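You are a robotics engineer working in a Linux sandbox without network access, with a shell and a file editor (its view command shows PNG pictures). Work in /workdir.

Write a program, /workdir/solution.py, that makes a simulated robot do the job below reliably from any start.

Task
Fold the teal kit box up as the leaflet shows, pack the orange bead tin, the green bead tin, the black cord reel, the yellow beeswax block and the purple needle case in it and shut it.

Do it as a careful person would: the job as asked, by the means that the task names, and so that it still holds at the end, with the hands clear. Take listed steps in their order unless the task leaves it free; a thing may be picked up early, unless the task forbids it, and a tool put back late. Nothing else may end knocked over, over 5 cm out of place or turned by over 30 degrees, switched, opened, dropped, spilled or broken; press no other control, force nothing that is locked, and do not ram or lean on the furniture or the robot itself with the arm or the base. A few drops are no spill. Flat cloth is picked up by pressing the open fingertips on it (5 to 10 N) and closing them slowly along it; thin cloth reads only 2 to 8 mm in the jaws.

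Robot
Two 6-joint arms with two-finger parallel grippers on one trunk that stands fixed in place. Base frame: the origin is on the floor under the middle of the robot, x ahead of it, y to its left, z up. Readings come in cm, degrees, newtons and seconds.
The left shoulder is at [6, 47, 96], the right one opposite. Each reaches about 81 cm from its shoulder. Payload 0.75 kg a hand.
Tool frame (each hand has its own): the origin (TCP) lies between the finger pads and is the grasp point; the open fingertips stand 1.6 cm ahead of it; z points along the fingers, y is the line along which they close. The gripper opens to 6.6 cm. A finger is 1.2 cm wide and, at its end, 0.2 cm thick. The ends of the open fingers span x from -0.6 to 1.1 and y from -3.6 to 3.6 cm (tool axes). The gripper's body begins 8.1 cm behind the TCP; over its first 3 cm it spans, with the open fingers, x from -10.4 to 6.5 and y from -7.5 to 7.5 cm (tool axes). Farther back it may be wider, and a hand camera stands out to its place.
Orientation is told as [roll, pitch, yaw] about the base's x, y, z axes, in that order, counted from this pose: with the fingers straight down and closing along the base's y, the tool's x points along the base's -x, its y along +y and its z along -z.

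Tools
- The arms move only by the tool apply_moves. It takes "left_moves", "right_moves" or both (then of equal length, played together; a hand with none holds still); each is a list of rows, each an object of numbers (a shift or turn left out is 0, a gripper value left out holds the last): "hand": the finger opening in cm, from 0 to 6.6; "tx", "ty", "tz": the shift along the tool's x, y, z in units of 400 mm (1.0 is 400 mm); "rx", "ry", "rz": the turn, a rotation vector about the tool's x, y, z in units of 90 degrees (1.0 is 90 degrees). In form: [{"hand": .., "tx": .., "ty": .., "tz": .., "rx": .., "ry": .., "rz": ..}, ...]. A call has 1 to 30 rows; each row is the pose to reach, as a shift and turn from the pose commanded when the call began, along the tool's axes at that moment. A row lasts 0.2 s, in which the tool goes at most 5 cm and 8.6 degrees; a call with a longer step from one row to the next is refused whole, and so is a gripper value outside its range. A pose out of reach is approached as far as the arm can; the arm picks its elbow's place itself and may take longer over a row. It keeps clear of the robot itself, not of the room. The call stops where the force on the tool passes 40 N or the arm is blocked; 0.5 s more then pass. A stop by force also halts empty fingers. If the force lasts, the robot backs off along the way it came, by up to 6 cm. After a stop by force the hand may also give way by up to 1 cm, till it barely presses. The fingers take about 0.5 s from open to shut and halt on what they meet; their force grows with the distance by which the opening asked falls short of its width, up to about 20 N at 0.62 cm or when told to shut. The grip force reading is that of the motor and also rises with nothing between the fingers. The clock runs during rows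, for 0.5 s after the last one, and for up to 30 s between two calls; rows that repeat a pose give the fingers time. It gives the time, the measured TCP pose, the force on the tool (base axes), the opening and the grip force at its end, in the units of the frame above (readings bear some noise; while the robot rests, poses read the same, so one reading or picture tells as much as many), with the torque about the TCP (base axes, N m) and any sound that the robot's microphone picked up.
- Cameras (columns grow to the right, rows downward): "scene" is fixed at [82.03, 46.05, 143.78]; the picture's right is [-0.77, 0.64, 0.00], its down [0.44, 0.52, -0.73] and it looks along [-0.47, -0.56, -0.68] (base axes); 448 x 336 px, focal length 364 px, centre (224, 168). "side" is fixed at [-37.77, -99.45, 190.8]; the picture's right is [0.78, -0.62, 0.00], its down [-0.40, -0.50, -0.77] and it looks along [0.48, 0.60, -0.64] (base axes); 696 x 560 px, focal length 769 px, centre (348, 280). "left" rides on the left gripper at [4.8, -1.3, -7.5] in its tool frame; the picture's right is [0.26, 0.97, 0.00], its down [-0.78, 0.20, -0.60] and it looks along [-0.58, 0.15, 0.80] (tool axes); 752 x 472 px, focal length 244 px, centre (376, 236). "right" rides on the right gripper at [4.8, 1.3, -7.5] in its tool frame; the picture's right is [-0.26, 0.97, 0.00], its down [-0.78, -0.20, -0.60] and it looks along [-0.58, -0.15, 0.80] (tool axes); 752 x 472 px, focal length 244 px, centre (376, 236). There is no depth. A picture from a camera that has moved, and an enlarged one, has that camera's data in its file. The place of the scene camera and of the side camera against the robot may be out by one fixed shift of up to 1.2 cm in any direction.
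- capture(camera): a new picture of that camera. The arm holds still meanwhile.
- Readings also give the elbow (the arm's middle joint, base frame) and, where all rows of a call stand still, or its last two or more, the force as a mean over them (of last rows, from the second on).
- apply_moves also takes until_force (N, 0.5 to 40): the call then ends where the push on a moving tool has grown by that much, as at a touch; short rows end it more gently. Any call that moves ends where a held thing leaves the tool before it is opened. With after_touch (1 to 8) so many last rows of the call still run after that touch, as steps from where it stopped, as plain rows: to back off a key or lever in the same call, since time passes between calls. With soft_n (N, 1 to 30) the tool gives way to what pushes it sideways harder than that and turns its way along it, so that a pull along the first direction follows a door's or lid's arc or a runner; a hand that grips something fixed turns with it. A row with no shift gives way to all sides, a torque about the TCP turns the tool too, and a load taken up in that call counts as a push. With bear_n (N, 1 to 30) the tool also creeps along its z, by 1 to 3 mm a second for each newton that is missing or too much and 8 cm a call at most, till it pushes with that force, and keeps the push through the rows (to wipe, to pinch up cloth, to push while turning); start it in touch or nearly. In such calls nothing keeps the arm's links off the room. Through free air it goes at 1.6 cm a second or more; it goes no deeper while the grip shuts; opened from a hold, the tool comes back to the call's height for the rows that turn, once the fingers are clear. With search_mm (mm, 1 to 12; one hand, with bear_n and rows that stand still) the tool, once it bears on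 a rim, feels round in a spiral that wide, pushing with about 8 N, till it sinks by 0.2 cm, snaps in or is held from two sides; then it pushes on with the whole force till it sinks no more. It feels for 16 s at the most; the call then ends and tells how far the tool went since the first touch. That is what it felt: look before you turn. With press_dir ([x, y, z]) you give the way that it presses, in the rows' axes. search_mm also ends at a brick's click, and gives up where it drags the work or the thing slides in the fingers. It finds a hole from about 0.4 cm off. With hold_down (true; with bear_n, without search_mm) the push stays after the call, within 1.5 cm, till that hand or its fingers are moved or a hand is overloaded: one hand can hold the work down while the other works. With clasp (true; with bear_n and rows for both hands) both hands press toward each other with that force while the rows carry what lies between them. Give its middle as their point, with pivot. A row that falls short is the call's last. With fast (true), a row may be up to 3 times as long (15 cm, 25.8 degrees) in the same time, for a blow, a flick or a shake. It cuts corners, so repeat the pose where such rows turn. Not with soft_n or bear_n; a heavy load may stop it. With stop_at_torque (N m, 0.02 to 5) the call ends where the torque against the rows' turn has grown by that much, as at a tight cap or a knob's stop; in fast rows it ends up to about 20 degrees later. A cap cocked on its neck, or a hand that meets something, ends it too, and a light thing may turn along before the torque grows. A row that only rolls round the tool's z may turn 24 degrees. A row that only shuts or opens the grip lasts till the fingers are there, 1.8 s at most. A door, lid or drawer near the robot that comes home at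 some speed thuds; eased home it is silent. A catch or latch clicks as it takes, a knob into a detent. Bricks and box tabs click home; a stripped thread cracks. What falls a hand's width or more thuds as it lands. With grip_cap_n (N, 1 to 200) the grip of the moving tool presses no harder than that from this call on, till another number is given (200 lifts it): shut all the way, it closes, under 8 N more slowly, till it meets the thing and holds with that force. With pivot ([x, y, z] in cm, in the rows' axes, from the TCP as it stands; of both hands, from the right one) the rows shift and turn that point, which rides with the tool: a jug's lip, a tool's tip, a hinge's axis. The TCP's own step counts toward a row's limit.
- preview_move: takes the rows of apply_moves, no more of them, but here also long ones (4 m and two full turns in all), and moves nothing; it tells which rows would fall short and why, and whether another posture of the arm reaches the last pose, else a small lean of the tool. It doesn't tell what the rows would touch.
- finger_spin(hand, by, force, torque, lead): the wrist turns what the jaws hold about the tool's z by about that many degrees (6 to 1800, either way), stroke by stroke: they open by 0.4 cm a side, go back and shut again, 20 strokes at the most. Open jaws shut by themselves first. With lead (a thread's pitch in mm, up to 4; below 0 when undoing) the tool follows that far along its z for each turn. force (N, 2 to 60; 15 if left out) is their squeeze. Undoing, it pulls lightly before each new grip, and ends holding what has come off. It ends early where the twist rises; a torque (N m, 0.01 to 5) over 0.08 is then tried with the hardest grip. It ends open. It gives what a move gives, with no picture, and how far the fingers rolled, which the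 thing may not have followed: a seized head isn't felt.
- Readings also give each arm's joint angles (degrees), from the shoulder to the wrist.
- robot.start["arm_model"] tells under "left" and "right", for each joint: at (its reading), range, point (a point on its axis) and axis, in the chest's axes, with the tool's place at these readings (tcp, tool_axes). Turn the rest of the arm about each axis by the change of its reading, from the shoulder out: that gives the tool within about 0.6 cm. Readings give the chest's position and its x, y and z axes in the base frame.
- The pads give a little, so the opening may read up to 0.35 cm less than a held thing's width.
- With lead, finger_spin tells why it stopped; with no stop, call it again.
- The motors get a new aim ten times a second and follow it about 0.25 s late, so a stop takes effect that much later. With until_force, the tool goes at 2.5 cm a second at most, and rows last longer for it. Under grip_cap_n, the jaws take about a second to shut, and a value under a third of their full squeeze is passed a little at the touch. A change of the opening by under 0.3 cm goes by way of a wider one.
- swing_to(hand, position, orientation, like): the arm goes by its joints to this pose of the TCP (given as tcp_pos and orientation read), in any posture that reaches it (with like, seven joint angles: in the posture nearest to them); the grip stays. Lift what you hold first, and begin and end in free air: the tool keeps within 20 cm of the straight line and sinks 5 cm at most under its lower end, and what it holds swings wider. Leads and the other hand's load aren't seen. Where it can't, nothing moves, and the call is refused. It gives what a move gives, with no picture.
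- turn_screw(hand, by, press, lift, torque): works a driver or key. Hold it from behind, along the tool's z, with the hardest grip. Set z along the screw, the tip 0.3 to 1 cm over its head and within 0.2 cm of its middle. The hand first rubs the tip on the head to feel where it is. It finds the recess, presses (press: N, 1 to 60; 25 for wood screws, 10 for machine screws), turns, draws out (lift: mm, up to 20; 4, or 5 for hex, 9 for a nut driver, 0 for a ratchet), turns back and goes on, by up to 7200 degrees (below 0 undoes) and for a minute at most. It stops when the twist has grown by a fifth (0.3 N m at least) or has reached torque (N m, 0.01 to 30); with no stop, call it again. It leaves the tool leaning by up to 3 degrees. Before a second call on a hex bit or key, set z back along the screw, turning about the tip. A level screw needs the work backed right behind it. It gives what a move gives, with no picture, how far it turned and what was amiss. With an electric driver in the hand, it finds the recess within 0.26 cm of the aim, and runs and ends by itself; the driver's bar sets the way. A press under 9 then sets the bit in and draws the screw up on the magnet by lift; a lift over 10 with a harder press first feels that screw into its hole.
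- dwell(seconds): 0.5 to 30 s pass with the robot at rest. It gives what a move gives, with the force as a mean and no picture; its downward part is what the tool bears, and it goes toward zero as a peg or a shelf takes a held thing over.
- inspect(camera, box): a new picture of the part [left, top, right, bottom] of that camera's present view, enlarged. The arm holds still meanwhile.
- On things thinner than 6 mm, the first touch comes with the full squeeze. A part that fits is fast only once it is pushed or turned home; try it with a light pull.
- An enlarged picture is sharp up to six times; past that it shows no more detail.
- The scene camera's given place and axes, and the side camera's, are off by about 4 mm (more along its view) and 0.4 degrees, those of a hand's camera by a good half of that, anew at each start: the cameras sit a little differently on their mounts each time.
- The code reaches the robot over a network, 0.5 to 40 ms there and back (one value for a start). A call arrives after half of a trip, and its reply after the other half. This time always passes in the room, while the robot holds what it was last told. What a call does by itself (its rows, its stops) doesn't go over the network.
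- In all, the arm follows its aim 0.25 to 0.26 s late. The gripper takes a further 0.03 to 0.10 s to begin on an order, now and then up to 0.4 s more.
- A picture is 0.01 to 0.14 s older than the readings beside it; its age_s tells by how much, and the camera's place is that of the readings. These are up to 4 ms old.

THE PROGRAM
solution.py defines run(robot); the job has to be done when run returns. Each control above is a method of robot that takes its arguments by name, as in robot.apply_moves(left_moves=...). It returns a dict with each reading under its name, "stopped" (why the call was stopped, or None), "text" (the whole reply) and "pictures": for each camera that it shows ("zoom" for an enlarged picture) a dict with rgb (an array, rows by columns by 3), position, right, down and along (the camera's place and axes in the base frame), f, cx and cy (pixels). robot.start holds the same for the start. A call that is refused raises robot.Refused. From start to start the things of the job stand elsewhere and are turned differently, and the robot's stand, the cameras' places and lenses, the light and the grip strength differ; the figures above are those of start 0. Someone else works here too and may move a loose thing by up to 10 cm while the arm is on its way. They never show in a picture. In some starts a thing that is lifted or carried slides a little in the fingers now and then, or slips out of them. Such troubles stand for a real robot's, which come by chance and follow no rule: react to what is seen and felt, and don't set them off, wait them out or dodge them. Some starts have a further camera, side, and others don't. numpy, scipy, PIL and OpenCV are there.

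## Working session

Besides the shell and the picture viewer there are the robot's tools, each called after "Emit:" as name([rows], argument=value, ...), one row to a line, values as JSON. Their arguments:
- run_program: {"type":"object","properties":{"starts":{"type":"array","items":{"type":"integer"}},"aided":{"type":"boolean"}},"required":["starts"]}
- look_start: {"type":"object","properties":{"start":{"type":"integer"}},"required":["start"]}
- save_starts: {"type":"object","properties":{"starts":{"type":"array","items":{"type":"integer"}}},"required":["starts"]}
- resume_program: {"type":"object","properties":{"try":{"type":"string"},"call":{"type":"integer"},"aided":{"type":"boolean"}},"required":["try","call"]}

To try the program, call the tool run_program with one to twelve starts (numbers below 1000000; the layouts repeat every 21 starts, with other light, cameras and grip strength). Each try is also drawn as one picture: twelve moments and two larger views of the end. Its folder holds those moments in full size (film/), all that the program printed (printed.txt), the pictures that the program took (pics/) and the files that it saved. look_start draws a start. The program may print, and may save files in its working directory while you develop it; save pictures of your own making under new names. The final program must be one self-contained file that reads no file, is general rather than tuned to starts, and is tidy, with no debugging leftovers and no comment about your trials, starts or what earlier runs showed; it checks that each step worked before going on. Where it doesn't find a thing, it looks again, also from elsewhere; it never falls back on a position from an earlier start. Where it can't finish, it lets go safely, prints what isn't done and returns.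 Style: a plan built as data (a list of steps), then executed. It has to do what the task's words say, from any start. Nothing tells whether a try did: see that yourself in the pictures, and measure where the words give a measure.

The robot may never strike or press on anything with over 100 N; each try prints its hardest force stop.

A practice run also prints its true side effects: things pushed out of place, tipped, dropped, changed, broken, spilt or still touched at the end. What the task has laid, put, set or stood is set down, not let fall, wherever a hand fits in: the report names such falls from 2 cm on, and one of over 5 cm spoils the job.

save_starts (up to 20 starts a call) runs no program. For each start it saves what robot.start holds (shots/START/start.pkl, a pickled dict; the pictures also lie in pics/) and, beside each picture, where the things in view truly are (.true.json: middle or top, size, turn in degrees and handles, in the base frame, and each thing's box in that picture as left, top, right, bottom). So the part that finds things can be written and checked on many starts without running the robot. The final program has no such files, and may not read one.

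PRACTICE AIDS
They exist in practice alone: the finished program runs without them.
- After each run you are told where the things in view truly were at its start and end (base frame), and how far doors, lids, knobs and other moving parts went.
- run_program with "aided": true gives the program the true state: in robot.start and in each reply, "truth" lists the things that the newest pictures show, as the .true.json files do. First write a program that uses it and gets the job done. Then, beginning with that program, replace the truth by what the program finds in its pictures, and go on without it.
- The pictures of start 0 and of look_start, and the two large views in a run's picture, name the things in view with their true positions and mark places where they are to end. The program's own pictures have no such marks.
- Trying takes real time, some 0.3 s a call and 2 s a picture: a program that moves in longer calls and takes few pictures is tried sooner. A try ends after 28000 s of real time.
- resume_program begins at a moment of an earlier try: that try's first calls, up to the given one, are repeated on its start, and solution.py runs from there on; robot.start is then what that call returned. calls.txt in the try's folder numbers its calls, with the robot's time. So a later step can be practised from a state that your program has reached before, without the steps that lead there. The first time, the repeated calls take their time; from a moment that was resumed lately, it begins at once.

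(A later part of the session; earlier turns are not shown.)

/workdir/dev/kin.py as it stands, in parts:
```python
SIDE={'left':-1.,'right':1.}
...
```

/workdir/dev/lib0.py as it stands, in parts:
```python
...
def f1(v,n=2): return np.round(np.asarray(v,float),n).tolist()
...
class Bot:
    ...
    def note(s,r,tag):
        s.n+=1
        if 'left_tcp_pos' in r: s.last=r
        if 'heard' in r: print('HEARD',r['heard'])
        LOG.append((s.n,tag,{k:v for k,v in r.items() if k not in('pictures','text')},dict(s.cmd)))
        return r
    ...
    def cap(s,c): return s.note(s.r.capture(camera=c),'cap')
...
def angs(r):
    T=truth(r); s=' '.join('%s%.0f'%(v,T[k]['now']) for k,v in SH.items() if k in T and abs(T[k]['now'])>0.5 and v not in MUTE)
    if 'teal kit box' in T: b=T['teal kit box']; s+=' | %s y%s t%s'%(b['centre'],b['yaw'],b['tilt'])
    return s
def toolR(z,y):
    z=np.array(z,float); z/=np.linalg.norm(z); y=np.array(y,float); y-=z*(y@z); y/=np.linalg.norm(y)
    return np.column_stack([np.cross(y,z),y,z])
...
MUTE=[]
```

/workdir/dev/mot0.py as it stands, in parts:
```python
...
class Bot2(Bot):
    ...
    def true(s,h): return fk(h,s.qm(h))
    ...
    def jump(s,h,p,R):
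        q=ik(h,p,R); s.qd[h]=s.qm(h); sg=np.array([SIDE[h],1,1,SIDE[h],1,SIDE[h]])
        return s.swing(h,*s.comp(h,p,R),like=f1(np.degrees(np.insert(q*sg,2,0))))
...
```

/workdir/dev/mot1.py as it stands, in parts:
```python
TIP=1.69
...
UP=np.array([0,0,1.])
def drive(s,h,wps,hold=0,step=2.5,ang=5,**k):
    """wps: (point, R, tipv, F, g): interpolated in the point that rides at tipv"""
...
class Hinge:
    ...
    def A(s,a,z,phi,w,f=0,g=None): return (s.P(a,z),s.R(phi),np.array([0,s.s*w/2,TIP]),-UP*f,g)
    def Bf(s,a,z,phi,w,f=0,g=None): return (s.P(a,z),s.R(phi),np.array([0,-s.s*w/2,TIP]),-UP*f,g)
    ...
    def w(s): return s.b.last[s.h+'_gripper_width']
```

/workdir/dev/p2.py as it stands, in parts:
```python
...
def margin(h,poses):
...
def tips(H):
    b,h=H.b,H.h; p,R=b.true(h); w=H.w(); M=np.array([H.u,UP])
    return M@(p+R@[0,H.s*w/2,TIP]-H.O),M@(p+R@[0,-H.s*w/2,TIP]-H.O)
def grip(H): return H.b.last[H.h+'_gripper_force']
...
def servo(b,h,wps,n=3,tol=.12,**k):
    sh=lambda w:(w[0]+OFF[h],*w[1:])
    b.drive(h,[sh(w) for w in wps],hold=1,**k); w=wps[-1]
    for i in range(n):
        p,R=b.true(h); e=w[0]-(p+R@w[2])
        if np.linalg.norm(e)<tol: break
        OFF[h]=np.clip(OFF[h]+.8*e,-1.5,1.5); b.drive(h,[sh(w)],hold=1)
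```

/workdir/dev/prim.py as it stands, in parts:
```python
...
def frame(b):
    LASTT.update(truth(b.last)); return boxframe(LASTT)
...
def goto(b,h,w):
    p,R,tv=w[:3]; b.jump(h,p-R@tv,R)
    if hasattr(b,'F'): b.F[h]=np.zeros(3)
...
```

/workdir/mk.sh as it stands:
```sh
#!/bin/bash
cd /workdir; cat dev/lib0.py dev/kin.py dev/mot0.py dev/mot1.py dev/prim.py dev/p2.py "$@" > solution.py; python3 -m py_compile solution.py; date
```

Emit:
resume_program(try="066_start9", call=669, aided=true)

```text
start 9: the program ran to its end; ended at 1311 s after 46 calls; force stops 1, the hardest at 48 N; side effects: none; picture: runs/067_start9/film.png
truly, at the start (base frame, cm): teal kit box middle [37.9, 7.4, 74.1], turned -82.0 degrees; orange bead tin middle [39.0, -19.6, 75.0], turned 92.0 degrees; teal kit box inside top [38.1, 7.4, 74.3], turned -82.0 degrees; green bead tin middle [28.4, -14.0, 75.0], turned 93.0 degrees; black cord reel middle [47.0, -20.6, 75.1], turned -157.0 degrees; yellow beeswax block middle [52.5, -11.2, 74.9], turned -32.0 degrees; purple needle case middle [38.1, -11.8, 74.8], turned -72.0 degrees; teal kit box front wall middle [29.4, 6.2, 74.1], turned to -0.0 degrees (shut 90.0, open 0.0); teal kit box wall top middle [27.0, 5.8, 74.1], turned to -0.0 degrees (shut 90.0, open 0.0); teal kit box right side middle [39.4, -3.4, 74.1], turned to 0.0 degrees (shut 90.0, open 0.0); teal kit box inner wall middle [24.5, 5.5, 74.1], turned to 0.0 degrees (shut 90.0, open 0.0); teal kit box right front ear middle [30.7, -4.5, 74.1], turned to -0.0 degrees (shut 90.0, open 0.0); teal kit box back wall middle [46.4, 8.5, 74.1], turned to -0.0 degrees (shut 90.0, open 0.0); teal kit box left side middle [36.4, 18.1, 74.1], turned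 to 0.0 degrees (shut 90.0, open 0.0); teal kit box left front ear middle [27.7, 16.8, 74.1], turned to -0.0 degrees (shut 90.0, open 0.0); teal kit box right back ear middle [47.8, -2.2, 74.1], turned to 0.0 degrees (shut 90.0, open 0.0)
truly, at the end (base frame, cm): teal kit box middle [37.0, 6.2, 74.2], turned -23.0 degrees; orange bead tin middle [39.0, -19.6, 75.0], turned 92.0 degrees; teal kit box inside top [37.1, 6.4, 74.3], turned -23.0 degrees; green bead tin middle [28.4, -14.0, 75.0], turned 93.0 degrees; black cord reel middle [47.0, -20.6, 75.1], turned -157.0 degrees; yellow beeswax block middle [52.5, -11.2, 74.9], turned -32.0 degrees; purple needle case middle [37.1, -14.1, 74.8], turned -39.0 degrees; teal kit box right side middle [45.0, 2.8, 76.3], turned to 89.8 degrees (shut 90.0, open 0.0); teal kit box wall top middle [34.6, 0.6, 78.4], turned to 95.1 degrees (shut 90.0, open 0.0); teal kit box inner wall middle [34.8, 1.0, 76.3], turned to 84.0 degrees (shut 90.0, open 0.0); teal kit box lid flap middle [39.8, 12.7, 90.1], turned to 57.5 degrees (shut 90.0, open 0.0); teal kit box front wall middle [34.5, 0.3, 76.3], turned to 89.3 degrees (shut 90.0, open 0.0); teal kit box right back ear middle [45.2, 9.5, 76.3], turned to 86.6 degrees (shut 90.0, open 0.0); teal kit box right lid wing middle [47.1, 9.8, 83.6], turned to 102.0 degrees (shut 90.0, open 0.0); teal kit box left front ear middle [29.2, 2.9, 76.3], turned to 89.5 degrees (shut 90.0, open 0.0); teal kit box back wall middle [40.1, 13.4, 75.8], turned to 50.8 degrees (shut 90.0, open 0.0)
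truly, parts that move: teal kit box front wall turns from 90 (shut) to 0 (open) degrees: -0 at the start, -0 to 89.4 on the way, 89.3 at the end; teal kit box wall top turns from 90 (shut) to 0 (open) degrees: -0 at the start, -0 to 95.2 on the way, 95.1 at the end; teal kit box right side turns from 90 (shut) to 0 (open) degrees: 0 at the start, 0 to 89.8 on the way, 89.8 at the end; teal kit box inner wall turns from 90 (shut) to 0 (open) degrees: 0 at the start, 0 to 84 on the way, 84 at the end; teal kit box right front ear turns from 90 (shut) to 0 (open) degrees: -0 at the start, -0 to -0 on the way, -0 at the end; teal kit box back wall turns from 90 (shut) to 0 (open) degrees: -0 at the start, -0 to 50.8 on the way, 50.8 at the end; teal kit box left side turns from 90 (shut) to 0 (open) degrees: 0 at the start, 0 to 89.8 on the way, 89.8 at the end; teal kit box left front ear turns from 90 (shut) to 0 (open) degrees: -0 at the start, -0 to 89.6 on the way, 89.5 at the end
134 [-5.4, 14.3] [0.4, 11.8] [0.0, -0.0, 2.0] 6.39 1.0 LID39 LW88 FL50 | [39.9, 10.9, 74.2] y-40.0 t0
50/50 [-4.9, 11.8] [-0.9, 10.7] [-3.0, 1.0, 3.0] 4.11 0.2 LID49 LW88 FL53 | [39.9, 10.9, 74.2] y-40.0 t0
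56/50 [-5.4, 10.5] [-1.4, 9.9] [6.0, -0.0, 1.0] 4.11 0.0 LID55 LW88 FL56 | [39.9, 10.9, 74.2] y-40.0 t0
60/60 [-5.8, 9.4] [-1.9, 9.4] [-8.0, 3.0, 2.0] 3.9 0.3 LID59 LW88 FL60 | [39.9, 10.9, 74.2] y-40.0 t0
61/75 [-5.6, 8.6] [-2.0, 9.2] [6.0, -4.0, 2.0] 3.72 0.2 LID64 LW88 FL70 | [39.9, 10.9, 74.1] y-40.0 t0
62/90 [-5.2, 8.2] [-2.0, 9.1] [-8.0, 2.0, 2.0] 3.33 0.5 LID67 LW88 FL80 | [39.9, 10.9, 74.1] y-40.0 t0
63/102 [-4.9, 7.8] [-2.1, 9.0] [-6.0, 2.0, 2.0] 2.97 0.1 LID69 LW88 FL88 | [39.9, 10.9, 74.1] y-40.0 t0
STOPPED stopped in row 1 (left hand): the held thing left the tool; the commanded pose is now the measured one
68/104 [-4.9, 7.0] [-1.8, 8.2] [1.0, -1.0, 5.0] 3.33 4.7 LID73 LW88 FL91 | [39.9, 10.9, 74.1] y-40.0 t0
74/104 [-4.8, 6.4] [-1.2, 7.7] [5.0, 1.0, 18.0] 3.81 4.7 LID74 LW88 FL101 | [39.9, 10.9, 74.1] y-40.0 t0
78/100 [-5.2, 6.7] [-1.3, 7.7] [8.0, 2.0, 11.0] 3.99 3.5 LID72 LW88 FL103 | [39.9, 10.9, 74.1] y-40.0 t0
opened [-6.2, 9.4] [-1.4, 8.7] [8.0, -2.0, -1.0] 4.8 0.5 LID69 LW88 FL60 | [39.7, 10.9, 74.2] y-39.0 t0
STOPPED stopped in row 4 (left hand): the force on the tool passed its limit at 48 N (the readings are from after the stop); the commanded pose is now the measured one
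press [-6.1, 8.9] [-1.4, 8.2] [1.0, 0.0, 3.0] 4.77 0.0 LID72 LW87 FL57 | [39.8, 10.9, 74.1] y-39.0 t0
up1 [-6.1, 8.9] [-1.3, 8.2] [-11.0, 3.0, 12.0] 4.8 0.1 LID72 LW87 FL57 | [40.0, 10.8, 74.1] y-39.0 t0
up [-6.0, 18.4] [-1.3, 18.0] [0.0, 0.0, -4.0] 4.8 0.1 LID42 LW87 FL58 | [37.0, 6.2, 74.2] y-23.0 t0
later [-6.2, 18.9] [-1.4, 18.5] [2.0, -0.0, -1.0] 4.8 0.1 BW51 LW87 FL58 | [37.0, 6.2, 74.2] y-23.0 t0
```

```bash
cd /workdir && cat > dev/e48.py <<'EOF'
MUTE[:]='LS RS LF RF FW WT IW LB RB RW LW'.split()
def main(b,h):
    c,B=frame(b); d=lambda a:np.array([np.cos(np.radians(a)),np.sin(np.radians(a))]); W=lambda x,y,z:c+B@[x,y,z]
    def tool(lean):
        z=B@[0,np.sin(np.radians(lean)),-np.cos(np.radians(lean))]; return max((toolR(z,B@[s,0,0]) for s in(1,-1)),key=lambda R:R[2,0])
    C=np.array([.6,0,TIP])
    def push(phi,dy=0,dz=0,F=0,r=None):
        r=r or np.interp(phi,[90,145],[9.5,5.5])
        if phi>90: p=np.array([6.4,4.5])+r*d(phi)+.14*d(phi-90)
        else: p=np.array([6.4,.14])+16.15*d(phi)+.14*d(phi-90)-np.interp(phi,[35,75],[4.,2.3])*d(min(76,max(phi,76)))
        return (W(0,p[0]+dy,p[1]+dz),tool(-np.interp(phi,[100,170],[26,10])),C,-UP*F,4.)
    def tuck(y,z): return (W(0,y,z),tool(50),C,None,3.5)
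    def st(tag):
        b.cap('side'); o=[]
        for a in SIDE: p,R=b.true(a); o+=[f1((B.T@(p+R@C-c))[1:],1),f1((B.T@b.last[a+'_contact_force'])[1:],0)]
        print(tag,*o,angs(b.last))
    print(margin(h,[push(p) for p in range(40,181,10)]),margin('right',[tuck(-9,7),tuck(-5,6)]))
    goto(b,h,push(40,2,12)); b.drive(h,[push(40,2)]); b.drive(h,[push(p) for p in range(40,91,4)],hold=1); st(90)
    b.drive(h,[push(p) for p in range(92,149,4)],hold=1); servo(b,h,[push(150)]); st(150)
    p,R=b.true('right'); Z=np.zeros(3); b.drive('right',[(p+UP*.7,R,Z,None,None)],hold=1); b.drive('right',[(p+UP*1+B@[0,-4,0],R,Z,None,None)]); st('alone')
    goto(b,'right',tuck(-10,7)); servo(b,h,[push(156)]); st(156)
    for y,z in((-8,7),(-6.5,7),(-5.6,7),(-4.9,7)): servo(b,'right',[tuck(y,z)]); st('tuck')
    for phi,y,z in((161,-5,6.3),(165,-5.1,5.9),(168,-5.3,5.8)): servo(b,'right',[tuck(y,z)],n=1); servo(b,h,[push(phi)]); st(phi)
    b.drive('right',[tuck(-8,6.5),tuck(-14,8)]); st('away')
    b.drive(h,[push(174),push(180,F=3),push(182,F=8)],hold=2); st('press'); b.drive(h,[push(180),push(180,0,.7)],hold=2); st('up1'); b.drive(h,[push(180,0,10)],hold=1); st('up')
    b.note(b.r.dwell(seconds=20),'dwell'); st('later'); b.cap(h)
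EOF
./mk.sh dev/e48.py
```

```text
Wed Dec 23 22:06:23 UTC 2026
```

Emit:
resume_program(try="066_start9", call=669, aided=true)

```text
start 9: the program ran to its end; ended at 1321 s after 60 calls; force stops 0; side effects: none; picture: runs/068_start9/film.png
truly, at the start (base frame, cm): teal kit box middle [37.9, 7.4, 74.1], turned -82.0 degrees; orange bead tin middle [39.0, -19.6, 75.0], turned 92.0 degrees; teal kit box inside top [38.1, 7.4, 74.3], turned -82.0 degrees; green bead tin middle [28.4, -14.0, 75.0], turned 93.0 degrees; black cord reel middle [47.0, -20.6, 75.1], turned -157.0 degrees; yellow beeswax block middle [52.5, -11.2, 74.9], turned -32.0 degrees; purple needle case middle [38.1, -11.8, 74.8], turned -72.0 degrees; teal kit box front wall middle [29.4, 6.2, 74.1], turned to -0.0 degrees (shut 90.0, open 0.0); teal kit box wall top middle [27.0, 5.8, 74.1], turned to -0.0 degrees (shut 90.0, open 0.0); teal kit box right side middle [39.4, -3.4, 74.1], turned to 0.0 degrees (shut 90.0, open 0.0); teal kit box inner wall middle [24.5, 5.5, 74.1], turned to 0.0 degrees (shut 90.0, open 0.0); teal kit box right front ear middle [30.7, -4.5, 74.1], turned to -0.0 degrees (shut 90.0, open 0.0); teal kit box back wall middle [46.4, 8.5, 74.1], turned to -0.0 degrees (shut 90.0, open 0.0); teal kit box left side middle [36.4, 18.1, 74.1], turned to 0.0 degrees (shut 90.0, open 0.0); teal kit box left front ear middle [27.7, 16.8, 74.1], turned to -0.0 degrees (shut 90.0, open 0.0); teal kit box right back ear middle [47.8, -2.2, 74.1], turned to 0.0 degrees (shut 90.0, open 0.0)
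truly, at the end (base frame, cm): teal kit box middle [33.8, 3.6, 74.2], turned -40.0 degrees; orange bead tin middle [39.0, -19.6, 75.0], turned 92.0 degrees; teal kit box inside top [33.9, 3.8, 74.3], turned -40.0 degrees; green bead tin middle [28.4, -14.0, 75.0], turned 93.0 degrees; black cord reel middle [47.0, -20.6, 75.1], turned -157.0 degrees; yellow beeswax block middle [52.5, -11.2, 74.9], turned -32.0 degrees; purple needle case middle [37.1, -14.1, 74.8], turned -39.0 degrees; teal kit box lid flap middle [39.4, 10.3, 90.1], turned to 59.9 degrees (shut 90.0, open 0.0); teal kit box wall top middle [29.8, -1.0, 78.4], turned to 95.0 degrees (shut 90.0, open 0.0); teal kit box inner wall middle [30.1, -0.8, 76.3], turned to 84.0 degrees (shut 90.0, open 0.0); teal kit box front wall middle [29.6, -1.3, 76.3], turned to 89.3 degrees (shut 90.0, open 0.0); teal kit box lid middle [40.0, 11.1, 83.3], turned to 36.8 degrees (shut 90.0, open 0.0); teal kit box right lid wing middle [45.0, 4.8, 83.7], turned to 102.2 degrees (shut 90.0, open 0.0); teal kit box left lid wing middle [32.7, 15.2, 83.7], turned to 87.7 degrees (shut 90.0, open 0.0); teal kit box left side middle [27.1, 9.2, 76.3], turned to 89.8 degrees (shut 90.0, open 0.0); teal kit box right side middle [40.4, -1.9, 76.3], turned to 89.8 degrees (shut 90.0, open 0.0)
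truly, parts that move: teal kit box front wall turns from 90 (shut) to 0 (open) degrees: -0 at the start, -0 to 89.4 on the way, 89.3 at the end; teal kit box wall top turns from 90 (shut) to 0 (open) degrees: -0 at the start, -0 to 95.2 on the way, 95 at the end; teal kit box right side turns from 90 (shut) to 0 (open) degrees: 0 at the start, 0 to 89.8 on the way, 89.8 at the end; teal kit box inner wall turns from 90 (shut) to 0 (open) degrees: 0 at the start, 0 to 84 on the way, 84 at the end; teal kit box right front ear turns from 90 (shut) to 0 (open) degrees: -0 at the start, -0 to -0 on the way, -0 at the end; teal kit box back wall turns from 90 (shut) to 0 (open) degrees: -0 at the start, -0 to 90.6 on the way, 40 at the end; teal kit box left side turns from 90 (shut) to 0 (open) degrees: 0 at the start, 0 to 89.8 on the way, 89.8 at the end; teal kit box left front ear turns from 90 (shut) to 0 (open) degrees: -0 at the start, -0 to -0 on the way, -0 at the end
(np.float64(2.0470064404650685), 'mat') (np.float64(-1.1469626449601122), 'platform')
90 [6.8, 14.1] [4.0, -2.0] [-5.2, 5.1] [-1.0, 15.0] BW86 LID6 FL49 | [39.9, 10.9, 74.2] y-40.0 t0
150 [1.9, 7.4] [3.0, -0.0] [-5.2, 5.2] [-2.0, 13.0] BW91 LID58 FL49 | [39.9, 10.9, 74.2] y-40.0 t0
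alone [1.3, 7.5] [1.0, -1.0] [-9.8, 5.1] [8.0, -2.0] BW78 LID42 | [37.2, 7.2, 74.2] y-42.0 t0
156 [1.4, 6.8] [-0.0, 1.0] [-10.0, 7.1] [-0.0, -4.0] BW58 LID36 FL65 | [35.1, 5.1, 74.2] y-40.0 t0
tuck [1.4, 6.8] [-2.0, 1.0] [-8.0, 7.0] [2.0, -4.0] BW58 LID36 FL65 | [35.1, 5.1, 74.2] y-40.0 t0
tuck [1.4, 6.8] [-1.0, 1.0] [-6.5, 7.0] [-6.0, 4.0] BW58 LID36 FL65 | [35.1, 5.1, 74.2] y-40.0 t0
tuck [1.4, 6.8] [0.0, 1.0] [-5.6, 7.0] [-7.0, 4.0] BW58 LID36 FL65 | [35.1, 5.1, 74.2] y-40.0 t0
tuck [1.4, 6.8] [-1.0, 0.0] [-4.8, 7.1] [-6.0, 6.0] BW58 LID36 FL65 | [35.1, 5.1, 74.2] y-40.0 t0
161 [1.3, 6.5] [1.0, 2.0] [-5.0, 6.3] [1.0, 2.0] BW57 LID38 FL76 | [35.1, 5.1, 74.2] y-40.0 t0
165 [1.1, 6.0] [1.0, 2.0] [-5.2, 5.8] [-0.0, 1.0] BW56 LID39 FL89 | [35.0, 4.8, 74.2] y-40.0 t0
168 [1.0, 5.8] [1.0, -1.0] [-5.4, 5.8] [6.0, -6.0] BW53 LID43 FL92 | [34.7, 4.7, 74.2] y-40.0 t0
away [1.0, 5.8] [1.0, -1.0] [-12.2, 7.6] [8.0, -5.0] BW53 LID43 FL92 | [34.7, 4.7, 74.2] y-40.0 t0
press [1.2, 3.5] [1.0, 6.0] [-12.2, 7.6] [7.0, -4.0] BW35 LID75 FL111 | [34.0, 3.9, 75.7] y-40.0 t14
up1 [1.1, 5.4] [-0.0, -2.0] [-12.3, 7.6] [7.0, -4.0] BW40 LID52 FL90 | [33.8, 3.7, 74.2] y-40.0 t0
up [1.0, 14.7] [0.0, -5.0] [-12.3, 7.6] [7.0, -4.0] LID37 FL60 | [33.8, 3.6, 74.2] y-40.0 t0
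later [0.9, 15.2] [0.0, -2.0] [-12.4, 7.8] [3.0, -2.0] LID37 FL60 | [33.8, 3.6, 74.2] y-40.0 t0
```

```bash
cd /workdir && python3 - <<'EOF'
s=open('dev/e48.py').read()
s=s.replace("""b.drive('right',[(p+UP*.7,R,Z,None,None)],hold=1); b.drive('right',[(p+UP*1+B@[0,-4,0],R,Z,None,None)]); st('alone')""","""b.jump('right',p+UP*1.2,R); st('lift'); b.drive('right',[(p+UP*1.5+B@[0,-4,0],R,Z,None,None)]); st('alone'); c,B=frame(b)""")
s=s.replace("push(150)]); st(150)","push(152)]); st(152)")
open('dev/e48.py','w').write(s)
EOF
./mk.sh dev/e48.py
```

```text
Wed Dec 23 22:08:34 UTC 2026
```

Emit:
resume_program(try="066_start9", call=669, aided=true)

```text
start 9: the program ran to its end; ended at 1334 s after 75 calls; force stops 0; side effects: none; picture: runs/069_start9/film.png
truly, at the start (base frame, cm): teal kit box middle [37.9, 7.4, 74.1], turned -82.0 degrees; orange bead tin middle [39.0, -19.6, 75.0], turned 92.0 degrees; teal kit box inside top [38.1, 7.4, 74.3], turned -82.0 degrees; green bead tin middle [28.4, -14.0, 75.0], turned 93.0 degrees; black cord reel middle [47.0, -20.6, 75.1], turned -157.0 degrees; yellow beeswax block middle [52.5, -11.2, 74.9], turned -32.0 degrees; purple needle case middle [38.1, -11.8, 74.8], turned -72.0 degrees; teal kit box front wall middle [29.4, 6.2, 74.1], turned to -0.0 degrees (shut 90.0, open 0.0); teal kit box wall top middle [27.0, 5.8, 74.1], turned to -0.0 degrees (shut 90.0, open 0.0); teal kit box right side middle [39.4, -3.4, 74.1], turned to 0.0 degrees (shut 90.0, open 0.0); teal kit box inner wall middle [24.5, 5.5, 74.1], turned to 0.0 degrees (shut 90.0, open 0.0); teal kit box right front ear middle [30.7, -4.5, 74.1], turned to -0.0 degrees (shut 90.0, open 0.0); teal kit box back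 wall middle [46.4, 8.5, 74.1], turned to -0.0 degrees (shut 90.0, open 0.0); teal kit box left side middle [36.4, 18.1, 74.1], turned to 0.0 degrees (shut 90.0, open 0.0); teal kit box left front ear middle [27.7, 16.8, 74.1], turned to -0.0 degrees (shut 90.0, open 0.0); teal kit box right back ear middle [47.8, -2.2, 74.1], turned to 0.0 degrees (shut 90.0, open 0.0)
truly, at the end (base frame, cm): teal kit box middle [36.0, 6.1, 74.2], turned -40.0 degrees; orange bead tin middle [39.0, -19.6, 75.0], turned 92.0 degrees; teal kit box inside top [36.1, 6.2, 74.3], turned -40.0 degrees; green bead tin middle [28.4, -14.0, 75.0], turned 93.0 degrees; black cord reel middle [47.0, -20.6, 75.1], turned -157.0 degrees; yellow beeswax block middle [52.5, -11.2, 74.9], turned -32.0 degrees; purple needle case middle [37.1, -14.1, 74.8], turned -39.0 degrees; teal kit box lid flap middle [39.6, 10.4, 90.6], turned to 14.2 degrees (shut 90.0, open 0.0); teal kit box wall top middle [32.0, 1.5, 78.4], turned to 95.0 degrees (shut 90.0, open 0.0); teal kit box front wall middle [31.8, 1.2, 76.3], turned to 89.3 degrees (shut 90.0, open 0.0); teal kit box inner wall middle [32.3, 1.8, 76.3], turned to 84.0 degrees (shut 90.0, open 0.0); teal kit box lid middle [41.0, 12.0, 83.3], turned to 50.8 degrees (shut 90.0, open 0.0); teal kit box right lid wing middle [46.0, 5.7, 83.2], turned to 101.7 degrees (shut 90.0, open 0.0); teal kit box left lid wing middle [33.6, 16.1, 83.2], turned to 87.5 degrees (shut 90.0, open 0.0); teal kit box left side middle [29.4, 11.7, 76.3], turned to 89.8 degrees (shut 90.0, open 0.0); teal kit box right side middle [42.6, 0.5, 76.3], turned to 89.8 degrees (shut 90.0, open 0.0)
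truly, parts that move: teal kit box front wall turns from 90 (shut) to 0 (open) degrees: -0 at the start, -0 to 89.4 on the way, 89.3 at the end; teal kit box wall top turns from 90 (shut) to 0 (open) degrees: -0 at the start, -0 to 95.2 on the way, 95 at the end; teal kit box right side turns from 90 (shut) to 0 (open) degrees: 0 at the start, 0 to 89.8 on the way, 89.8 at the end; teal kit box inner wall turns from 90 (shut) to 0 (open) degrees: 0 at the start, 0 to 84 on the way, 84 at the end; teal kit box right front ear turns from 90 (shut) to 0 (open) degrees: -0 at the start, -0 to -0 on the way, -0 at the end; teal kit box back wall turns from 90 (shut) to 0 (open) degrees: -0 at the start, -0 to 90.6 on the way, 86.1 at the end; teal kit box left side turns from 90 (shut) to 0 (open) degrees: 0 at the start, 0 to 89.8 on the way, 89.8 at the end; teal kit box left front ear turns from 90 (shut) to 0 (open) degrees: -0 at the start, -0 to -0 on the way, -0 at the end
(np.float64(2.0470064404650685), 'mat') (np.float64(-1.1469626449601122), 'platform')
90 [6.8, 14.0] [4.0, -2.0] [-5.2, 5.1] [-1.0, 15.0] BW86 LID6 FL49 | [39.9, 10.9, 74.2] y-40.0 t0
152 [1.7, 7.1] [3.0, -3.0] [-5.2, 5.2] [-2.0, 13.0] BW91 LID62 FL49 | [39.9, 10.9, 74.1] y-40.0 t0
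lift [1.5, 7.3] [1.0, -2.0] [-5.3, 6.1] [6.0, -7.0] BW91 LID60 FL49 | [39.7, 10.7, 74.2] y-40.0 t0
alone [1.5, 7.3] [2.0, -1.0] [-9.1, 6.7] [8.0, -5.0] BW91 LID60 FL48 | [39.7, 10.7, 74.2] y-40.0 t0
156 [1.3, 6.9] [-1.0, 2.0] [-9.9, 7.2] [1.0, -2.0] BW90 LID65 FL48 | [39.6, 10.3, 74.2] y-40.0 t0
tuck [1.4, 6.9] [-1.0, 4.0] [-7.8, 7.4] [2.0, 2.0] BW90 LID64 FL49 | [39.6, 10.3, 74.1] y-40.0 t0
tuck [2.0, 7.0] [2.0, 8.0] [-6.5, 6.9] [-3.0, -6.0] BW83 LID70 FL56 | [39.7, 10.3, 74.1] y-40.0 t0
tuck [2.4, 7.2] [1.0, 9.0] [-5.6, 6.9] [-9.0, -0.0] BW83 LID68 FL71 | [39.8, 10.3, 74.2] y-40.0 t1
tuck [2.5, 7.4] [3.0, 10.0] [-4.8, 7.0] [-5.0, -3.0] BW82 LID66 FL83 | [39.9, 10.2, 74.1] y-40.0 t0
161 [2.1, 6.8] [9.0, 21.0] [-5.7, 5.2] [-5.0, -3.0] BW84 LID72 FL74 | [39.9, 10.1, 74.1] y-40.0 t0
165 [2.1, 6.9] [11.0, 26.0] [-5.4, 5.3] [-5.0, -8.0] BW84 LID71 FL79 | [40.2, 9.9, 74.1] y-39.0 t0
168 [2.0, 6.9] [10.0, 28.0] [-5.5, 5.2] [-6.0, -9.0] BW84 LID71 FL79 | [40.3, 9.7, 74.1] y-39.0 t0
away [-0.9, 4.9] [1.0, 10.0] [-11.9, 7.5] [8.0, -4.0] BW91 LID88 FL2 | [38.9, 8.7, 74.1] y-39.0 t0
press [0.5, 4.8] [-1.0, 20.0] [-11.9, 7.5] [8.0, -4.0] BW87 LID92 FL-11 | [39.2, 9.8, 74.1] y-39.0 t0
up1 [0.7, 5.5] [-0.0, -4.0] [-11.9, 7.5] [7.0, -4.0] BW86 LID84 FL14 | [39.2, 9.9, 74.2] y-39.0 t0
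up [0.9, 14.8] [-1.0, -4.0] [-11.9, 7.5] [7.0, -4.0] LID51 FL14 | [36.0, 6.1, 74.2] y-40.0 t0
later [1.0, 15.3] [-0.0, -2.0] [-12.0, 7.7] [4.0, -2.0] LID51 FL14 | [36.0, 6.1, 74.2] y-40.0 t0
```

```bash
cd /workdir && tail -12 runs/069_start9/calls.txt | tr '\n' ';'; cat > dev/e49.py <<'EOF'
MUTE[:]='LS RS LF RF FW WT IW LB RB RW LW'.split()
def main(b,h):
    t=time.time()
    for i in range(12): b.note(b.r.dwell(seconds=30),'dwell')
    b.cap('side'); print(time.time()-t,angs(b.last)); p,R=b.true(h)
    b.jump(h,p+UP*2,R); b.drive(h,[(p+UP*14,R,np.zeros(3),None,None)]); b.cap('side'); print(angs(b.last)); b.cap('scene'); print(angs(b.last))
    b.note(b.r.dwell(seconds=30),'dwell'); b.cap('side'); print(angs(b.last))
EOF
./mk.sh dev/e49.py
```

```text
733 1307.0 s capture;734 1308.5 s apply_moves;735 1308.6 s capture;736 1310.1 s apply_moves;737 1310.2 s capture;738 1311.7 s apply_moves;739 1311.8 s capture;740 1313.3 s apply_moves;741 1313.4 s capture;742 1333.9 s dwell;743 1334.0 s capture;744 1334.0 s capture;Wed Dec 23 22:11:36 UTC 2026
```

Emit:
resume_program(try="069_start9", call=737, aided=true)

```text
start 9: the program ran to its end; ended at 1710 s after 22 calls; force stops 0; side effects: none; picture: runs/070_start9/film.png
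truly, at the start (base frame, cm): teal kit box middle [37.9, 7.4, 74.1], turned -82.0 degrees; orange bead tin middle [39.0, -19.6, 75.0], turned 92.0 degrees; teal kit box inside top [38.1, 7.4, 74.3], turned -82.0 degrees; green bead tin middle [28.4, -14.0, 75.0], turned 93.0 degrees; black cord reel middle [47.0, -20.6, 75.1], turned -157.0 degrees; yellow beeswax block middle [52.5, -11.2, 74.9], turned -32.0 degrees; purple needle case middle [38.1, -11.8, 74.8], turned -72.0 degrees; teal kit box front wall middle [29.4, 6.2, 74.1], turned to -0.0 degrees (shut 90.0, open 0.0); teal kit box wall top middle [27.0, 5.8, 74.1], turned to -0.0 degrees (shut 90.0, open 0.0); teal kit box right side middle [39.4, -3.4, 74.1], turned to 0.0 degrees (shut 90.0, open 0.0); teal kit box inner wall middle [24.5, 5.5, 74.1], turned to 0.0 degrees (shut 90.0, open 0.0); teal kit box right front ear middle [30.7, -4.5, 74.1], turned to -0.0 degrees (shut 90.0, open 0.0); teal kit box back wall middle [46.4, 8.5, 74.1], turned to -0.0 degrees (shut 90.0, open 0.0); teal kit box left side middle [36.4, 18.1, 74.1], turned to 0.0 degrees (shut 90.0, open 0.0); teal kit box left front ear middle [27.7, 16.8, 74.1], turned to -0.0 degrees (shut 90.0, open 0.0); teal kit box right back ear middle [47.8, -2.2, 74.1], turned to 0.0 degrees (shut 90.0, open 0.0)
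truly, at the end (base frame, cm): teal kit box middle [36.8, 7.1, 74.2], turned -40.0 degrees; orange bead tin middle [39.0, -19.6, 75.0], turned 92.0 degrees; teal kit box inside top [36.9, 7.2, 74.3], turned -40.0 degrees; green bead tin middle [28.4, -14.0, 75.0], turned 93.0 degrees; black cord reel middle [47.0, -20.6, 75.1], turned -157.0 degrees; yellow beeswax block middle [52.5, -11.2, 74.9], turned -32.0 degrees; purple needle case middle [37.1, -14.1, 74.8], turned -39.0 degrees; teal kit box lid flap middle [39.6, 10.4, 90.2], turned to -9.3 degrees (shut 90.0, open 0.0); teal kit box wall top middle [32.8, 2.4, 78.4], turned to 95.0 degrees (shut 90.0, open 0.0); teal kit box front wall middle [32.6, 2.2, 76.3], turned to 89.3 degrees (shut 90.0, open 0.0); teal kit box inner wall middle [33.1, 2.7, 76.3], turned to 84.0 degrees (shut 90.0, open 0.0); teal kit box lid middle [41.2, 12.3, 83.1], turned to 58.9 degrees (shut 90.0, open 0.0); teal kit box left side middle [30.2, 12.7, 76.3], turned to 89.9 degrees (shut 90.0, open 0.0); teal kit box right side middle [43.4, 1.5, 76.3], turned to 89.9 degrees (shut 90.0, open 0.0); teal kit box right lid wing middle [46.2, 6.0, 82.8], turned to 100.9 degrees (shut 90.0, open 0.0); teal kit box left lid wing middle [33.9, 16.4, 82.7], turned to 87.5 degrees (shut 90.0, open 0.0)
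truly, parts that move: teal kit box front wall turns from 90 (shut) to 0 (open) degrees: -0 at the start, -0 to 89.4 on the way, 89.3 at the end; teal kit box wall top turns from 90 (shut) to 0 (open) degrees: -0 at the start, -0 to 95.2 on the way, 95 at the end; teal kit box right side turns from 90 (shut) to 0 (open) degrees: 0 at the start, 0 to 89.9 on the way, 89.9 at the end; teal kit box inner wall turns from 90 (shut) to 0 (open) degrees: 0 at the start, 0 to 84 on the way, 84 at the end; teal kit box right front ear turns from 90 (shut) to 0 (open) degrees: -0 at the start, -0 to -0 on the way, -0 at the end; teal kit box back wall turns from 90 (shut) to 0 (open) degrees: -0 at the start, -0 to 90.6 on the way, 84.5 at the end; teal kit box left side turns from 90 (shut) to 0 (open) degrees: 0 at the start, 0 to 89.9 on the way, 89.9 at the end; teal kit box left front ear turns from 90 (shut) to 0 (open) degrees: -0 at the start, -0 to -0 on the way, -0 at the end
305.671288728714 BW87 LID97 FL-67 | [39.3, 10.1, 74.1] y-39.0 t0
LID59 FL-9 | [36.8, 7.1, 74.2] y-40.0 t0
LID59 FL-9 | [36.8, 7.1, 74.2] y-40.0 t0
LID59 FL-9 | [36.8, 7.1, 74.2] y-40.0 t0
```

```bash
cd /workdir && sed -n 670,712p runs/067_start9/calls.txt | awk '{printf "%s %s; ",$1,substr($4,1,3)}'; cat > dev/e50.py <<'EOF'
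MUTE[:]='LS RS LF RF FW WT IW LB RB RW LW'.split()
def main(b,h):
    c,B=frame(b); H=Hinge(b,h,c+B@[-3.5,0,0],B@[0,1,0],flip=True)
    def st(tag):
        b.cap('side'); A,Bt=tips(H); print(tag,f1(A,1),f1(Bt,1),f1((B.T@b.last[h+'_contact_force']),0),H.w(),grip(H),angs(b.last))
    st('start')
    for a,z,t in((-4.8,6.3,10),(-4.9,6.1,4),(-5.1,5.6,3)): servo(b,h,[H.A(a,z,t,3.8)],n=2); st('A')
    x,zz=tips(H)[1]
    servo(b,h,[H.Bf(x,zz,0,4.3,0,4.3),H.Bf(x,zz,-10,4.6,0,4.6)],n=1); st('opened')
    servo(b,h,[H.Bf(x,5.,-10,4.6)],n=1); st('lower'); b.drive(h,[H.Bf(x,4.5,-10,4.6,6)],hold=2); st('press')
    b.note(b.r.dwell(seconds=10),'dwell')
    servo(b,h,[H.Bf(x,5.6,-10,4.6)]); st('up1'); b.drive(h,[H.Bf(x,17,-5,4.6)],hold=1); st('up')
    b.note(b.r.dwell(seconds=15),'dwell'); st('later'); b.cap(h)
EOF
./mk.sh dev/e50.py
```

```text
670 cap; 671 cap; 672 cap; 673 swi; 674 app; 675 app; 676 cap; 677 app; 678 cap; 679 app; 680 app; 681 app; 682 cap; 683 app; 684 cap; 685 app; 686 app; 687 app; 688 cap; 689 app; 690 cap; 691 app; 692 cap; 693 app; 694 app; 695 app; 696 cap; 697 app; 698 app; 699 app; 700 cap; 701 app; 702 app; 703 app; 704 cap; 705 app; 706 cap; 707 app; 708 cap; 709 app; 710 cap; 711 app; 712 cap; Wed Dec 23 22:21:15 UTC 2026
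```

Emit:
resume_program(try="067_start9", call=700, aided=true)

```text
start 9: the program ran to its end; ended at 1329 s after 35 calls; force stops 4, the hardest at 49 N; side effects: kit box roll is still touched; kit box flap is still touched; picture: runs/071_start9/film.png
truly, at the start (base frame, cm): teal kit box middle [37.9, 7.4, 74.1], turned -82.0 degrees; orange bead tin middle [39.0, -19.6, 75.0], turned 92.0 degrees; teal kit box inside top [38.1, 7.4, 74.3], turned -82.0 degrees; green bead tin middle [28.4, -14.0, 75.0], turned 93.0 degrees; black cord reel middle [47.0, -20.6, 75.1], turned -157.0 degrees; yellow beeswax block middle [52.5, -11.2, 74.9], turned -32.0 degrees; purple needle case middle [38.1, -11.8, 74.8], turned -72.0 degrees; teal kit box front wall middle [29.4, 6.2, 74.1], turned to -0.0 degrees (shut 90.0, open 0.0); teal kit box wall top middle [27.0, 5.8, 74.1], turned to -0.0 degrees (shut 90.0, open 0.0); teal kit box right side middle [39.4, -3.4, 74.1], turned to 0.0 degrees (shut 90.0, open 0.0); teal kit box inner wall middle [24.5, 5.5, 74.1], turned to 0.0 degrees (shut 90.0, open 0.0); teal kit box right front ear middle [30.7, -4.5, 74.1], turned to -0.0 degrees (shut 90.0, open 0.0); teal kit box back wall middle [46.4, 8.5, 74.1], turned to -0.0 degrees (shut 90.0, open 0.0); teal kit box left side middle [36.4, 18.1, 74.1], turned to 0.0 degrees (shut 90.0, open 0.0); teal kit box left front ear middle [27.7, 16.8, 74.1], turned to -0.0 degrees (shut 90.0, open 0.0); teal kit box right back ear middle [47.8, -2.2, 74.1], turned to 0.0 degrees (shut 90.0, open 0.0)
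truly, at the end (base frame, cm): teal kit box middle [40.3, 10.1, 74.2], turned -35.0 degrees; orange bead tin middle [39.0, -19.6, 75.0], turned 92.0 degrees; green bead tin middle [28.4, -14.0, 75.0], turned 93.0 degrees; black cord reel middle [47.0, -20.6, 75.1], turned -157.0 degrees; yellow beeswax block middle [52.5, -11.2, 74.9], turned -32.0 degrees; purple needle case middle [37.1, -14.1, 74.8], turned -39.0 degrees; teal kit box wall top middle [36.8, 5.1, 78.4], turned to 95.1 degrees (shut 90.0, open 0.0); teal kit box lid flap middle [37.7, 6.4, 81.6], turned to 90.4 degrees (shut 90.0, open 0.0); teal kit box front wall middle [36.6, 4.9, 76.3], turned to 89.3 degrees (shut 90.0, open 0.0); teal kit box inner wall middle [37.0, 5.5, 76.3], turned to 83.9 degrees (shut 90.0, open 0.0); teal kit box right lid wing middle [47.1, 6.1, 79.5], turned to 102.1 degrees (shut 90.0, open 0.0); teal kit box right side middle [47.4, 5.1, 76.3], turned to 89.8 degrees (shut 90.0, open 0.0); teal kit box lid middle [41.2, 11.3, 80.8], turned to 72.0 degrees (shut 90.0, open 0.0); teal kit box right back ear middle [48.9, 11.5, 76.3], turned to 89.1 degrees (shut 90.0, open 0.0); teal kit box back wall middle [44.2, 15.6, 76.3], turned to 84.0 degrees (shut 90.0, open 0.0); teal kit box left lid wing middle [33.9, 15.4, 79.5], turned to 87.4 degrees (shut 90.0, open 0.0)
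truly, parts that move: teal kit box front wall turns from 90 (shut) to 0 (open) degrees: -0 at the start, -0 to 89.4 on the way, 89.3 at the end; teal kit box wall top turns from 90 (shut) to 0 (open) degrees: -0 at the start, -0 to 95.2 on the way, 95.1 at the end; teal kit box right side turns from 90 (shut) to 0 (open) degrees: 0 at the start, 0 to 89.8 on the way, 89.8 at the end; teal kit box inner wall turns from 90 (shut) to 0 (open) degrees: 0 at the start, 0 to 84 on the way, 83.9 at the end; teal kit box right front ear turns from 90 (shut) to 0 (open) degrees: -0 at the start, -0 to -0 on the way, -0 at the end; teal kit box back wall turns from 90 (shut) to 0 (open) degrees: -0 at the start, -0 to 84 on the way, 84 at the end; teal kit box left side turns from 90 (shut) to 0 (open) degrees: 0 at the start, 0 to 89.8 on the way, 89.8 at the end; teal kit box left front ear turns from 90 (shut) to 0 (open) degrees: -0 at the start, -0 to 89.7 on the way, 89.5 at the end
start [-4.7, 6.4] [-1.1, 7.7] [4.0, 1.0, 17.0] 3.81 4.2 LID74 FL101 | [39.9, 10.9, 74.1] y-40.0 t0
A [-4.9, 7.1] [-1.2, 7.7] [4.0, -1.0, 30.0] 3.75 2.4 LID74 FL101 | [39.9, 10.9, 74.1] y-40.0 t0
A [-5.0, 7.5] [-1.2, 7.7] [7.0, 1.0, 28.0] 3.75 1.3 LID74 FL101 | [39.9, 10.9, 74.1] y-40.0 t0
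STOPPED stopped in row 2 (left hand): the force on the tool passed its limit at 49 N (the readings are from after the stop); the commanded pose is now the measured one
A [-4.9, 7.6] [-1.2, 7.8] [8.0, 1.0, 16.0] 3.69 0.4 LID74 FL101 | [40.0, 10.9, 74.1] y-40.0 t0
opened [-5.3, 8.5] [-0.8, 7.7] [-12.0, 5.0, 10.0] 4.62 1.1 LID73 FL94 | [40.1, 10.7, 74.1] y-39.0 t0
STOPPED stopped in row 3 (left hand): the force on the tool passed its limit at 44 N (the readings are from after the stop); the commanded pose is now the measured one
STOPPED stopped in row 3 (left hand): the force on the tool passed its limit at 44 N (the readings are from after the stop); the commanded pose is now the measured one
lower [-5.3, 8.5] [-0.7, 7.7] [1.0, -0.0, 3.0] 4.59 0.1 LID73 FL94 | [40.5, 10.3, 74.1] y-39.0 t0
STOPPED stopped in row 4 (left hand): the force on the tool passed its limit at 43 N (the readings are from after the stop); the commanded pose is now the measured one
press [-5.3, 8.5] [-0.7, 7.7] [4.0, -1.0, 3.0] 4.59 0.2 LID73 FL95 | [41.0, 10.0, 74.1] y-39.0 t0
up1 [-5.2, 8.6] [-0.7, 7.7] [2.0, 4.0, 19.0] 4.62 0.2 LID73 FL95 | [41.0, 9.9, 74.1] y-39.0 t0
up [-5.7, 18.5] [-1.2, 18.0] [0.0, 0.0, -4.0] 4.59 0.1 LID72 FL90 | [40.3, 10.1, 74.2] y-35.0 t0
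later [-5.8, 18.8] [-1.2, 18.4] [1.0, 0.0, -2.0] 4.59 0.1 LID72 FL90 | [40.3, 10.1, 74.2] y-35.0 t0
```

```bash
cd /workdir && python3 - <<'EOF'
s=open('dev/e50.py').read()
s=s.replace("    st('start')\n","""    st('start'); servo(b,h,[H.A(-4.7,6.7,16,3.8)],n=1); p,R=b.true('right'); Z=np.zeros(3)
    b.drive('right',[(p+UP*1.2+B@[0,-.3,0],R,Z,None,None),(p+UP*2+B@[0,-1.5,0],R,Z,None,None),(p+UP*3+B@[0,-8,0],R,Z,None,None)]); st('alone'); c,B=frame(b); H.O=c+B@[-3.5,0,0]
""").replace("b.cap('side'); A,Bt","b.cap('side'); A,Bt").replace("'LS RS","'LS RS")
open('dev/e50.py','w').write(s)
EOF
./mk.sh dev/e50.py
```

```text
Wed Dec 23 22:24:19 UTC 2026
```

Emit:
resume_program(try="067_start9", call=700, aided=true)

```text
start 9: the program ran to its end; ended at 1330 s after 37 calls; force stops 1, the hardest at 44 N; side effects: none; picture: runs/072_start9/film.png
truly, at the start (base frame, cm): teal kit box middle [37.9, 7.4, 74.1], turned -82.0 degrees; orange bead tin middle [39.0, -19.6, 75.0], turned 92.0 degrees; teal kit box inside top [38.1, 7.4, 74.3], turned -82.0 degrees; green bead tin middle [28.4, -14.0, 75.0], turned 93.0 degrees; black cord reel middle [47.0, -20.6, 75.1], turned -157.0 degrees; yellow beeswax block middle [52.5, -11.2, 74.9], turned -32.0 degrees; purple needle case middle [38.1, -11.8, 74.8], turned -72.0 degrees; teal kit box front wall middle [29.4, 6.2, 74.1], turned to -0.0 degrees (shut 90.0, open 0.0); teal kit box wall top middle [27.0, 5.8, 74.1], turned to -0.0 degrees (shut 90.0, open 0.0); teal kit box right side middle [39.4, -3.4, 74.1], turned to 0.0 degrees (shut 90.0, open 0.0); teal kit box inner wall middle [24.5, 5.5, 74.1], turned to 0.0 degrees (shut 90.0, open 0.0); teal kit box right front ear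 middle [30.7, -4.5, 74.1], turned to -0.0 degrees (shut 90.0, open 0.0); teal kit box back wall middle [46.4, 8.5, 74.1], turned to -0.0 degrees (shut 90.0, open 0.0); teal kit box left side middle [36.4, 18.1, 74.1], turned to 0.0 degrees (shut 90.0, open 0.0); teal kit box left front ear middle [27.7, 16.8, 74.1], turned to -0.0 degrees (shut 90.0, open 0.0); teal kit box right back ear middle [47.8, -2.2, 74.1], turned to 0.0 degrees (shut 90.0, open 0.0)
truly, at the end (base frame, cm): teal kit box middle [38.4, 9.5, 74.2], turned -25.0 degrees; orange bead tin middle [39.0, -19.6, 75.0], turned 92.0 degrees; teal kit box inside top [38.5, 9.6, 74.3], turned -25.0 degrees; green bead tin middle [28.4, -14.0, 75.0], turned 93.0 degrees; black cord reel middle [47.0, -20.6, 75.1], turned -157.0 degrees; yellow beeswax block middle [52.5, -11.2, 74.9], turned -32.0 degrees; purple needle case middle [37.1, -14.1, 74.8], turned -39.0 degrees; teal kit box lid flap middle [40.3, 13.5, 90.1], turned to 26.3 degrees (shut 90.0, open 0.0); teal kit box wall top middle [35.8, 3.9, 78.4], turned to 95.0 degrees (shut 90.0, open 0.0); teal kit box front wall middle [35.7, 3.6, 76.3], turned to 89.3 degrees (shut 90.0, open 0.0); teal kit box inner wall middle [36.0, 4.3, 76.3], turned to 84.0 degrees (shut 90.0, open 0.0); teal kit box left lid wing middle [33.3, 18.2, 83.0], turned to 87.5 degrees (shut 90.0, open 0.0); teal kit box left front ear middle [30.5, 6.5, 76.3], turned to 89.5 degrees (shut 90.0, open 0.0); teal kit box lid middle [41.5, 16.1, 83.2], turned to 54.9 degrees (shut 90.0, open 0.0); teal kit box right side middle [46.3, 5.8, 76.3], turned to 89.8 degrees (shut 90.0, open 0.0); teal kit box right lid wing middle [48.0, 11.4, 83.0], turned to 102.0 degrees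 (shut 90.0, open 0.0)
truly, parts that move: teal kit box front wall turns from 90 (shut) to 0 (open) degrees: -0 at the start, -0 to 89.3 on the way, 89.3 at the end; teal kit box wall top turns from 90 (shut) to 0 (open) degrees: -0 at the start, -0 to 95.2 on the way, 95 at the end; teal kit box right side turns from 90 (shut) to 0 (open) degrees: 0 at the start, 0 to 89.8 on the way, 89.8 at the end; teal kit box inner wall turns from 90 (shut) to 0 (open) degrees: 0 at the start, 0 to 84 on the way, 84 at the end; teal kit box right front ear turns from 90 (shut) to 0 (open) degrees: -0 at the start, -0 to -0 on the way, -0 at the end; teal kit box back wall turns from 90 (shut) to 0 (open) degrees: -0 at the start, -0 to 89.4 on the way, 86.5 at the end; teal kit box left side turns from 90 (shut) to 0 (open) degrees: 0 at the start, 0 to 89.8 on the way, 89.8 at the end; teal kit box left front ear turns from 90 (shut) to 0 (open) degrees: -0 at the start, -0 to 89.5 on the way, 89.5 at the end
start [-4.7, 6.4] [-1.1, 7.7] [4.0, 1.0, 17.0] 3.81 4.2 LID74 FL101 | [39.9, 10.9, 74.1] y-40.0 t0
alone [-5.1, 6.7] [-1.5, 7.6] [5.0, -2.0, -0.0] 3.72 2.4 BW85 LID74 FL96 | [39.5, 11.1, 74.2] y-39.0 t0
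A [-5.2, 6.4] [-1.5, 7.0] [-13.0, 1.0, 18.0] 3.72 1.3 BW85 LID78 FL85 | [39.3, 11.2, 74.1] y-40.0 t0
STOPPED stopped in row 2 (left hand): the force on the tool passed its limit at 44 N (the readings are from after the stop); the commanded pose is now the measured one
A [-5.2, 6.9] [-1.5, 7.0] [-4.0, 1.0, -0.0] 3.69 0.1 BW85 LID78 FL80 | [39.5, 11.1, 74.2] y-40.0 t0
A [-4.9, 5.6] [-1.2, 5.8] [9.0, -0.0, -2.0] 3.69 0.5 BW89 LID83 FL42 | [40.3, 12.2, 74.2] y-37.0 t0
opened [-5.8, 6.6] [-1.3, 5.8] [8.0, -1.0, -2.0] 4.59 0.0 BW89 LID84 FL42 | [40.1, 12.1, 74.2] y-36.0 t0
lower [-5.8, 5.9] [-1.3, 5.1] [-2.0, -1.0, 7.0] 4.59 0.0 BW89 LID88 FL21 | [40.1, 12.1, 74.1] y-36.0 t0
press [-5.7, 5.6] [-1.2, 4.8] [-5.0, 1.0, 8.0] 4.59 0.0 BW88 LID91 FL-3 | [40.1, 12.1, 74.1] y-36.0 t0
up1 [-5.7, 6.5] [-1.2, 5.7] [-4.0, 0.0, -1.0] 4.59 0.0 BW86 LID87 FL23 | [40.1, 12.0, 74.2] y-36.0 t0
up [-5.7, 18.3] [-1.2, 17.9] [0.0, 1.0, -4.0] 4.59 0.2 LID55 FL26 | [38.4, 9.5, 74.2] y-25.0 t0
later [-5.8, 18.7] [-1.2, 18.3] [4.0, 0.0, -2.0] 4.59 0.0 LID55 FL26 | [38.4, 9.5, 74.2] y-25.0 t0
```

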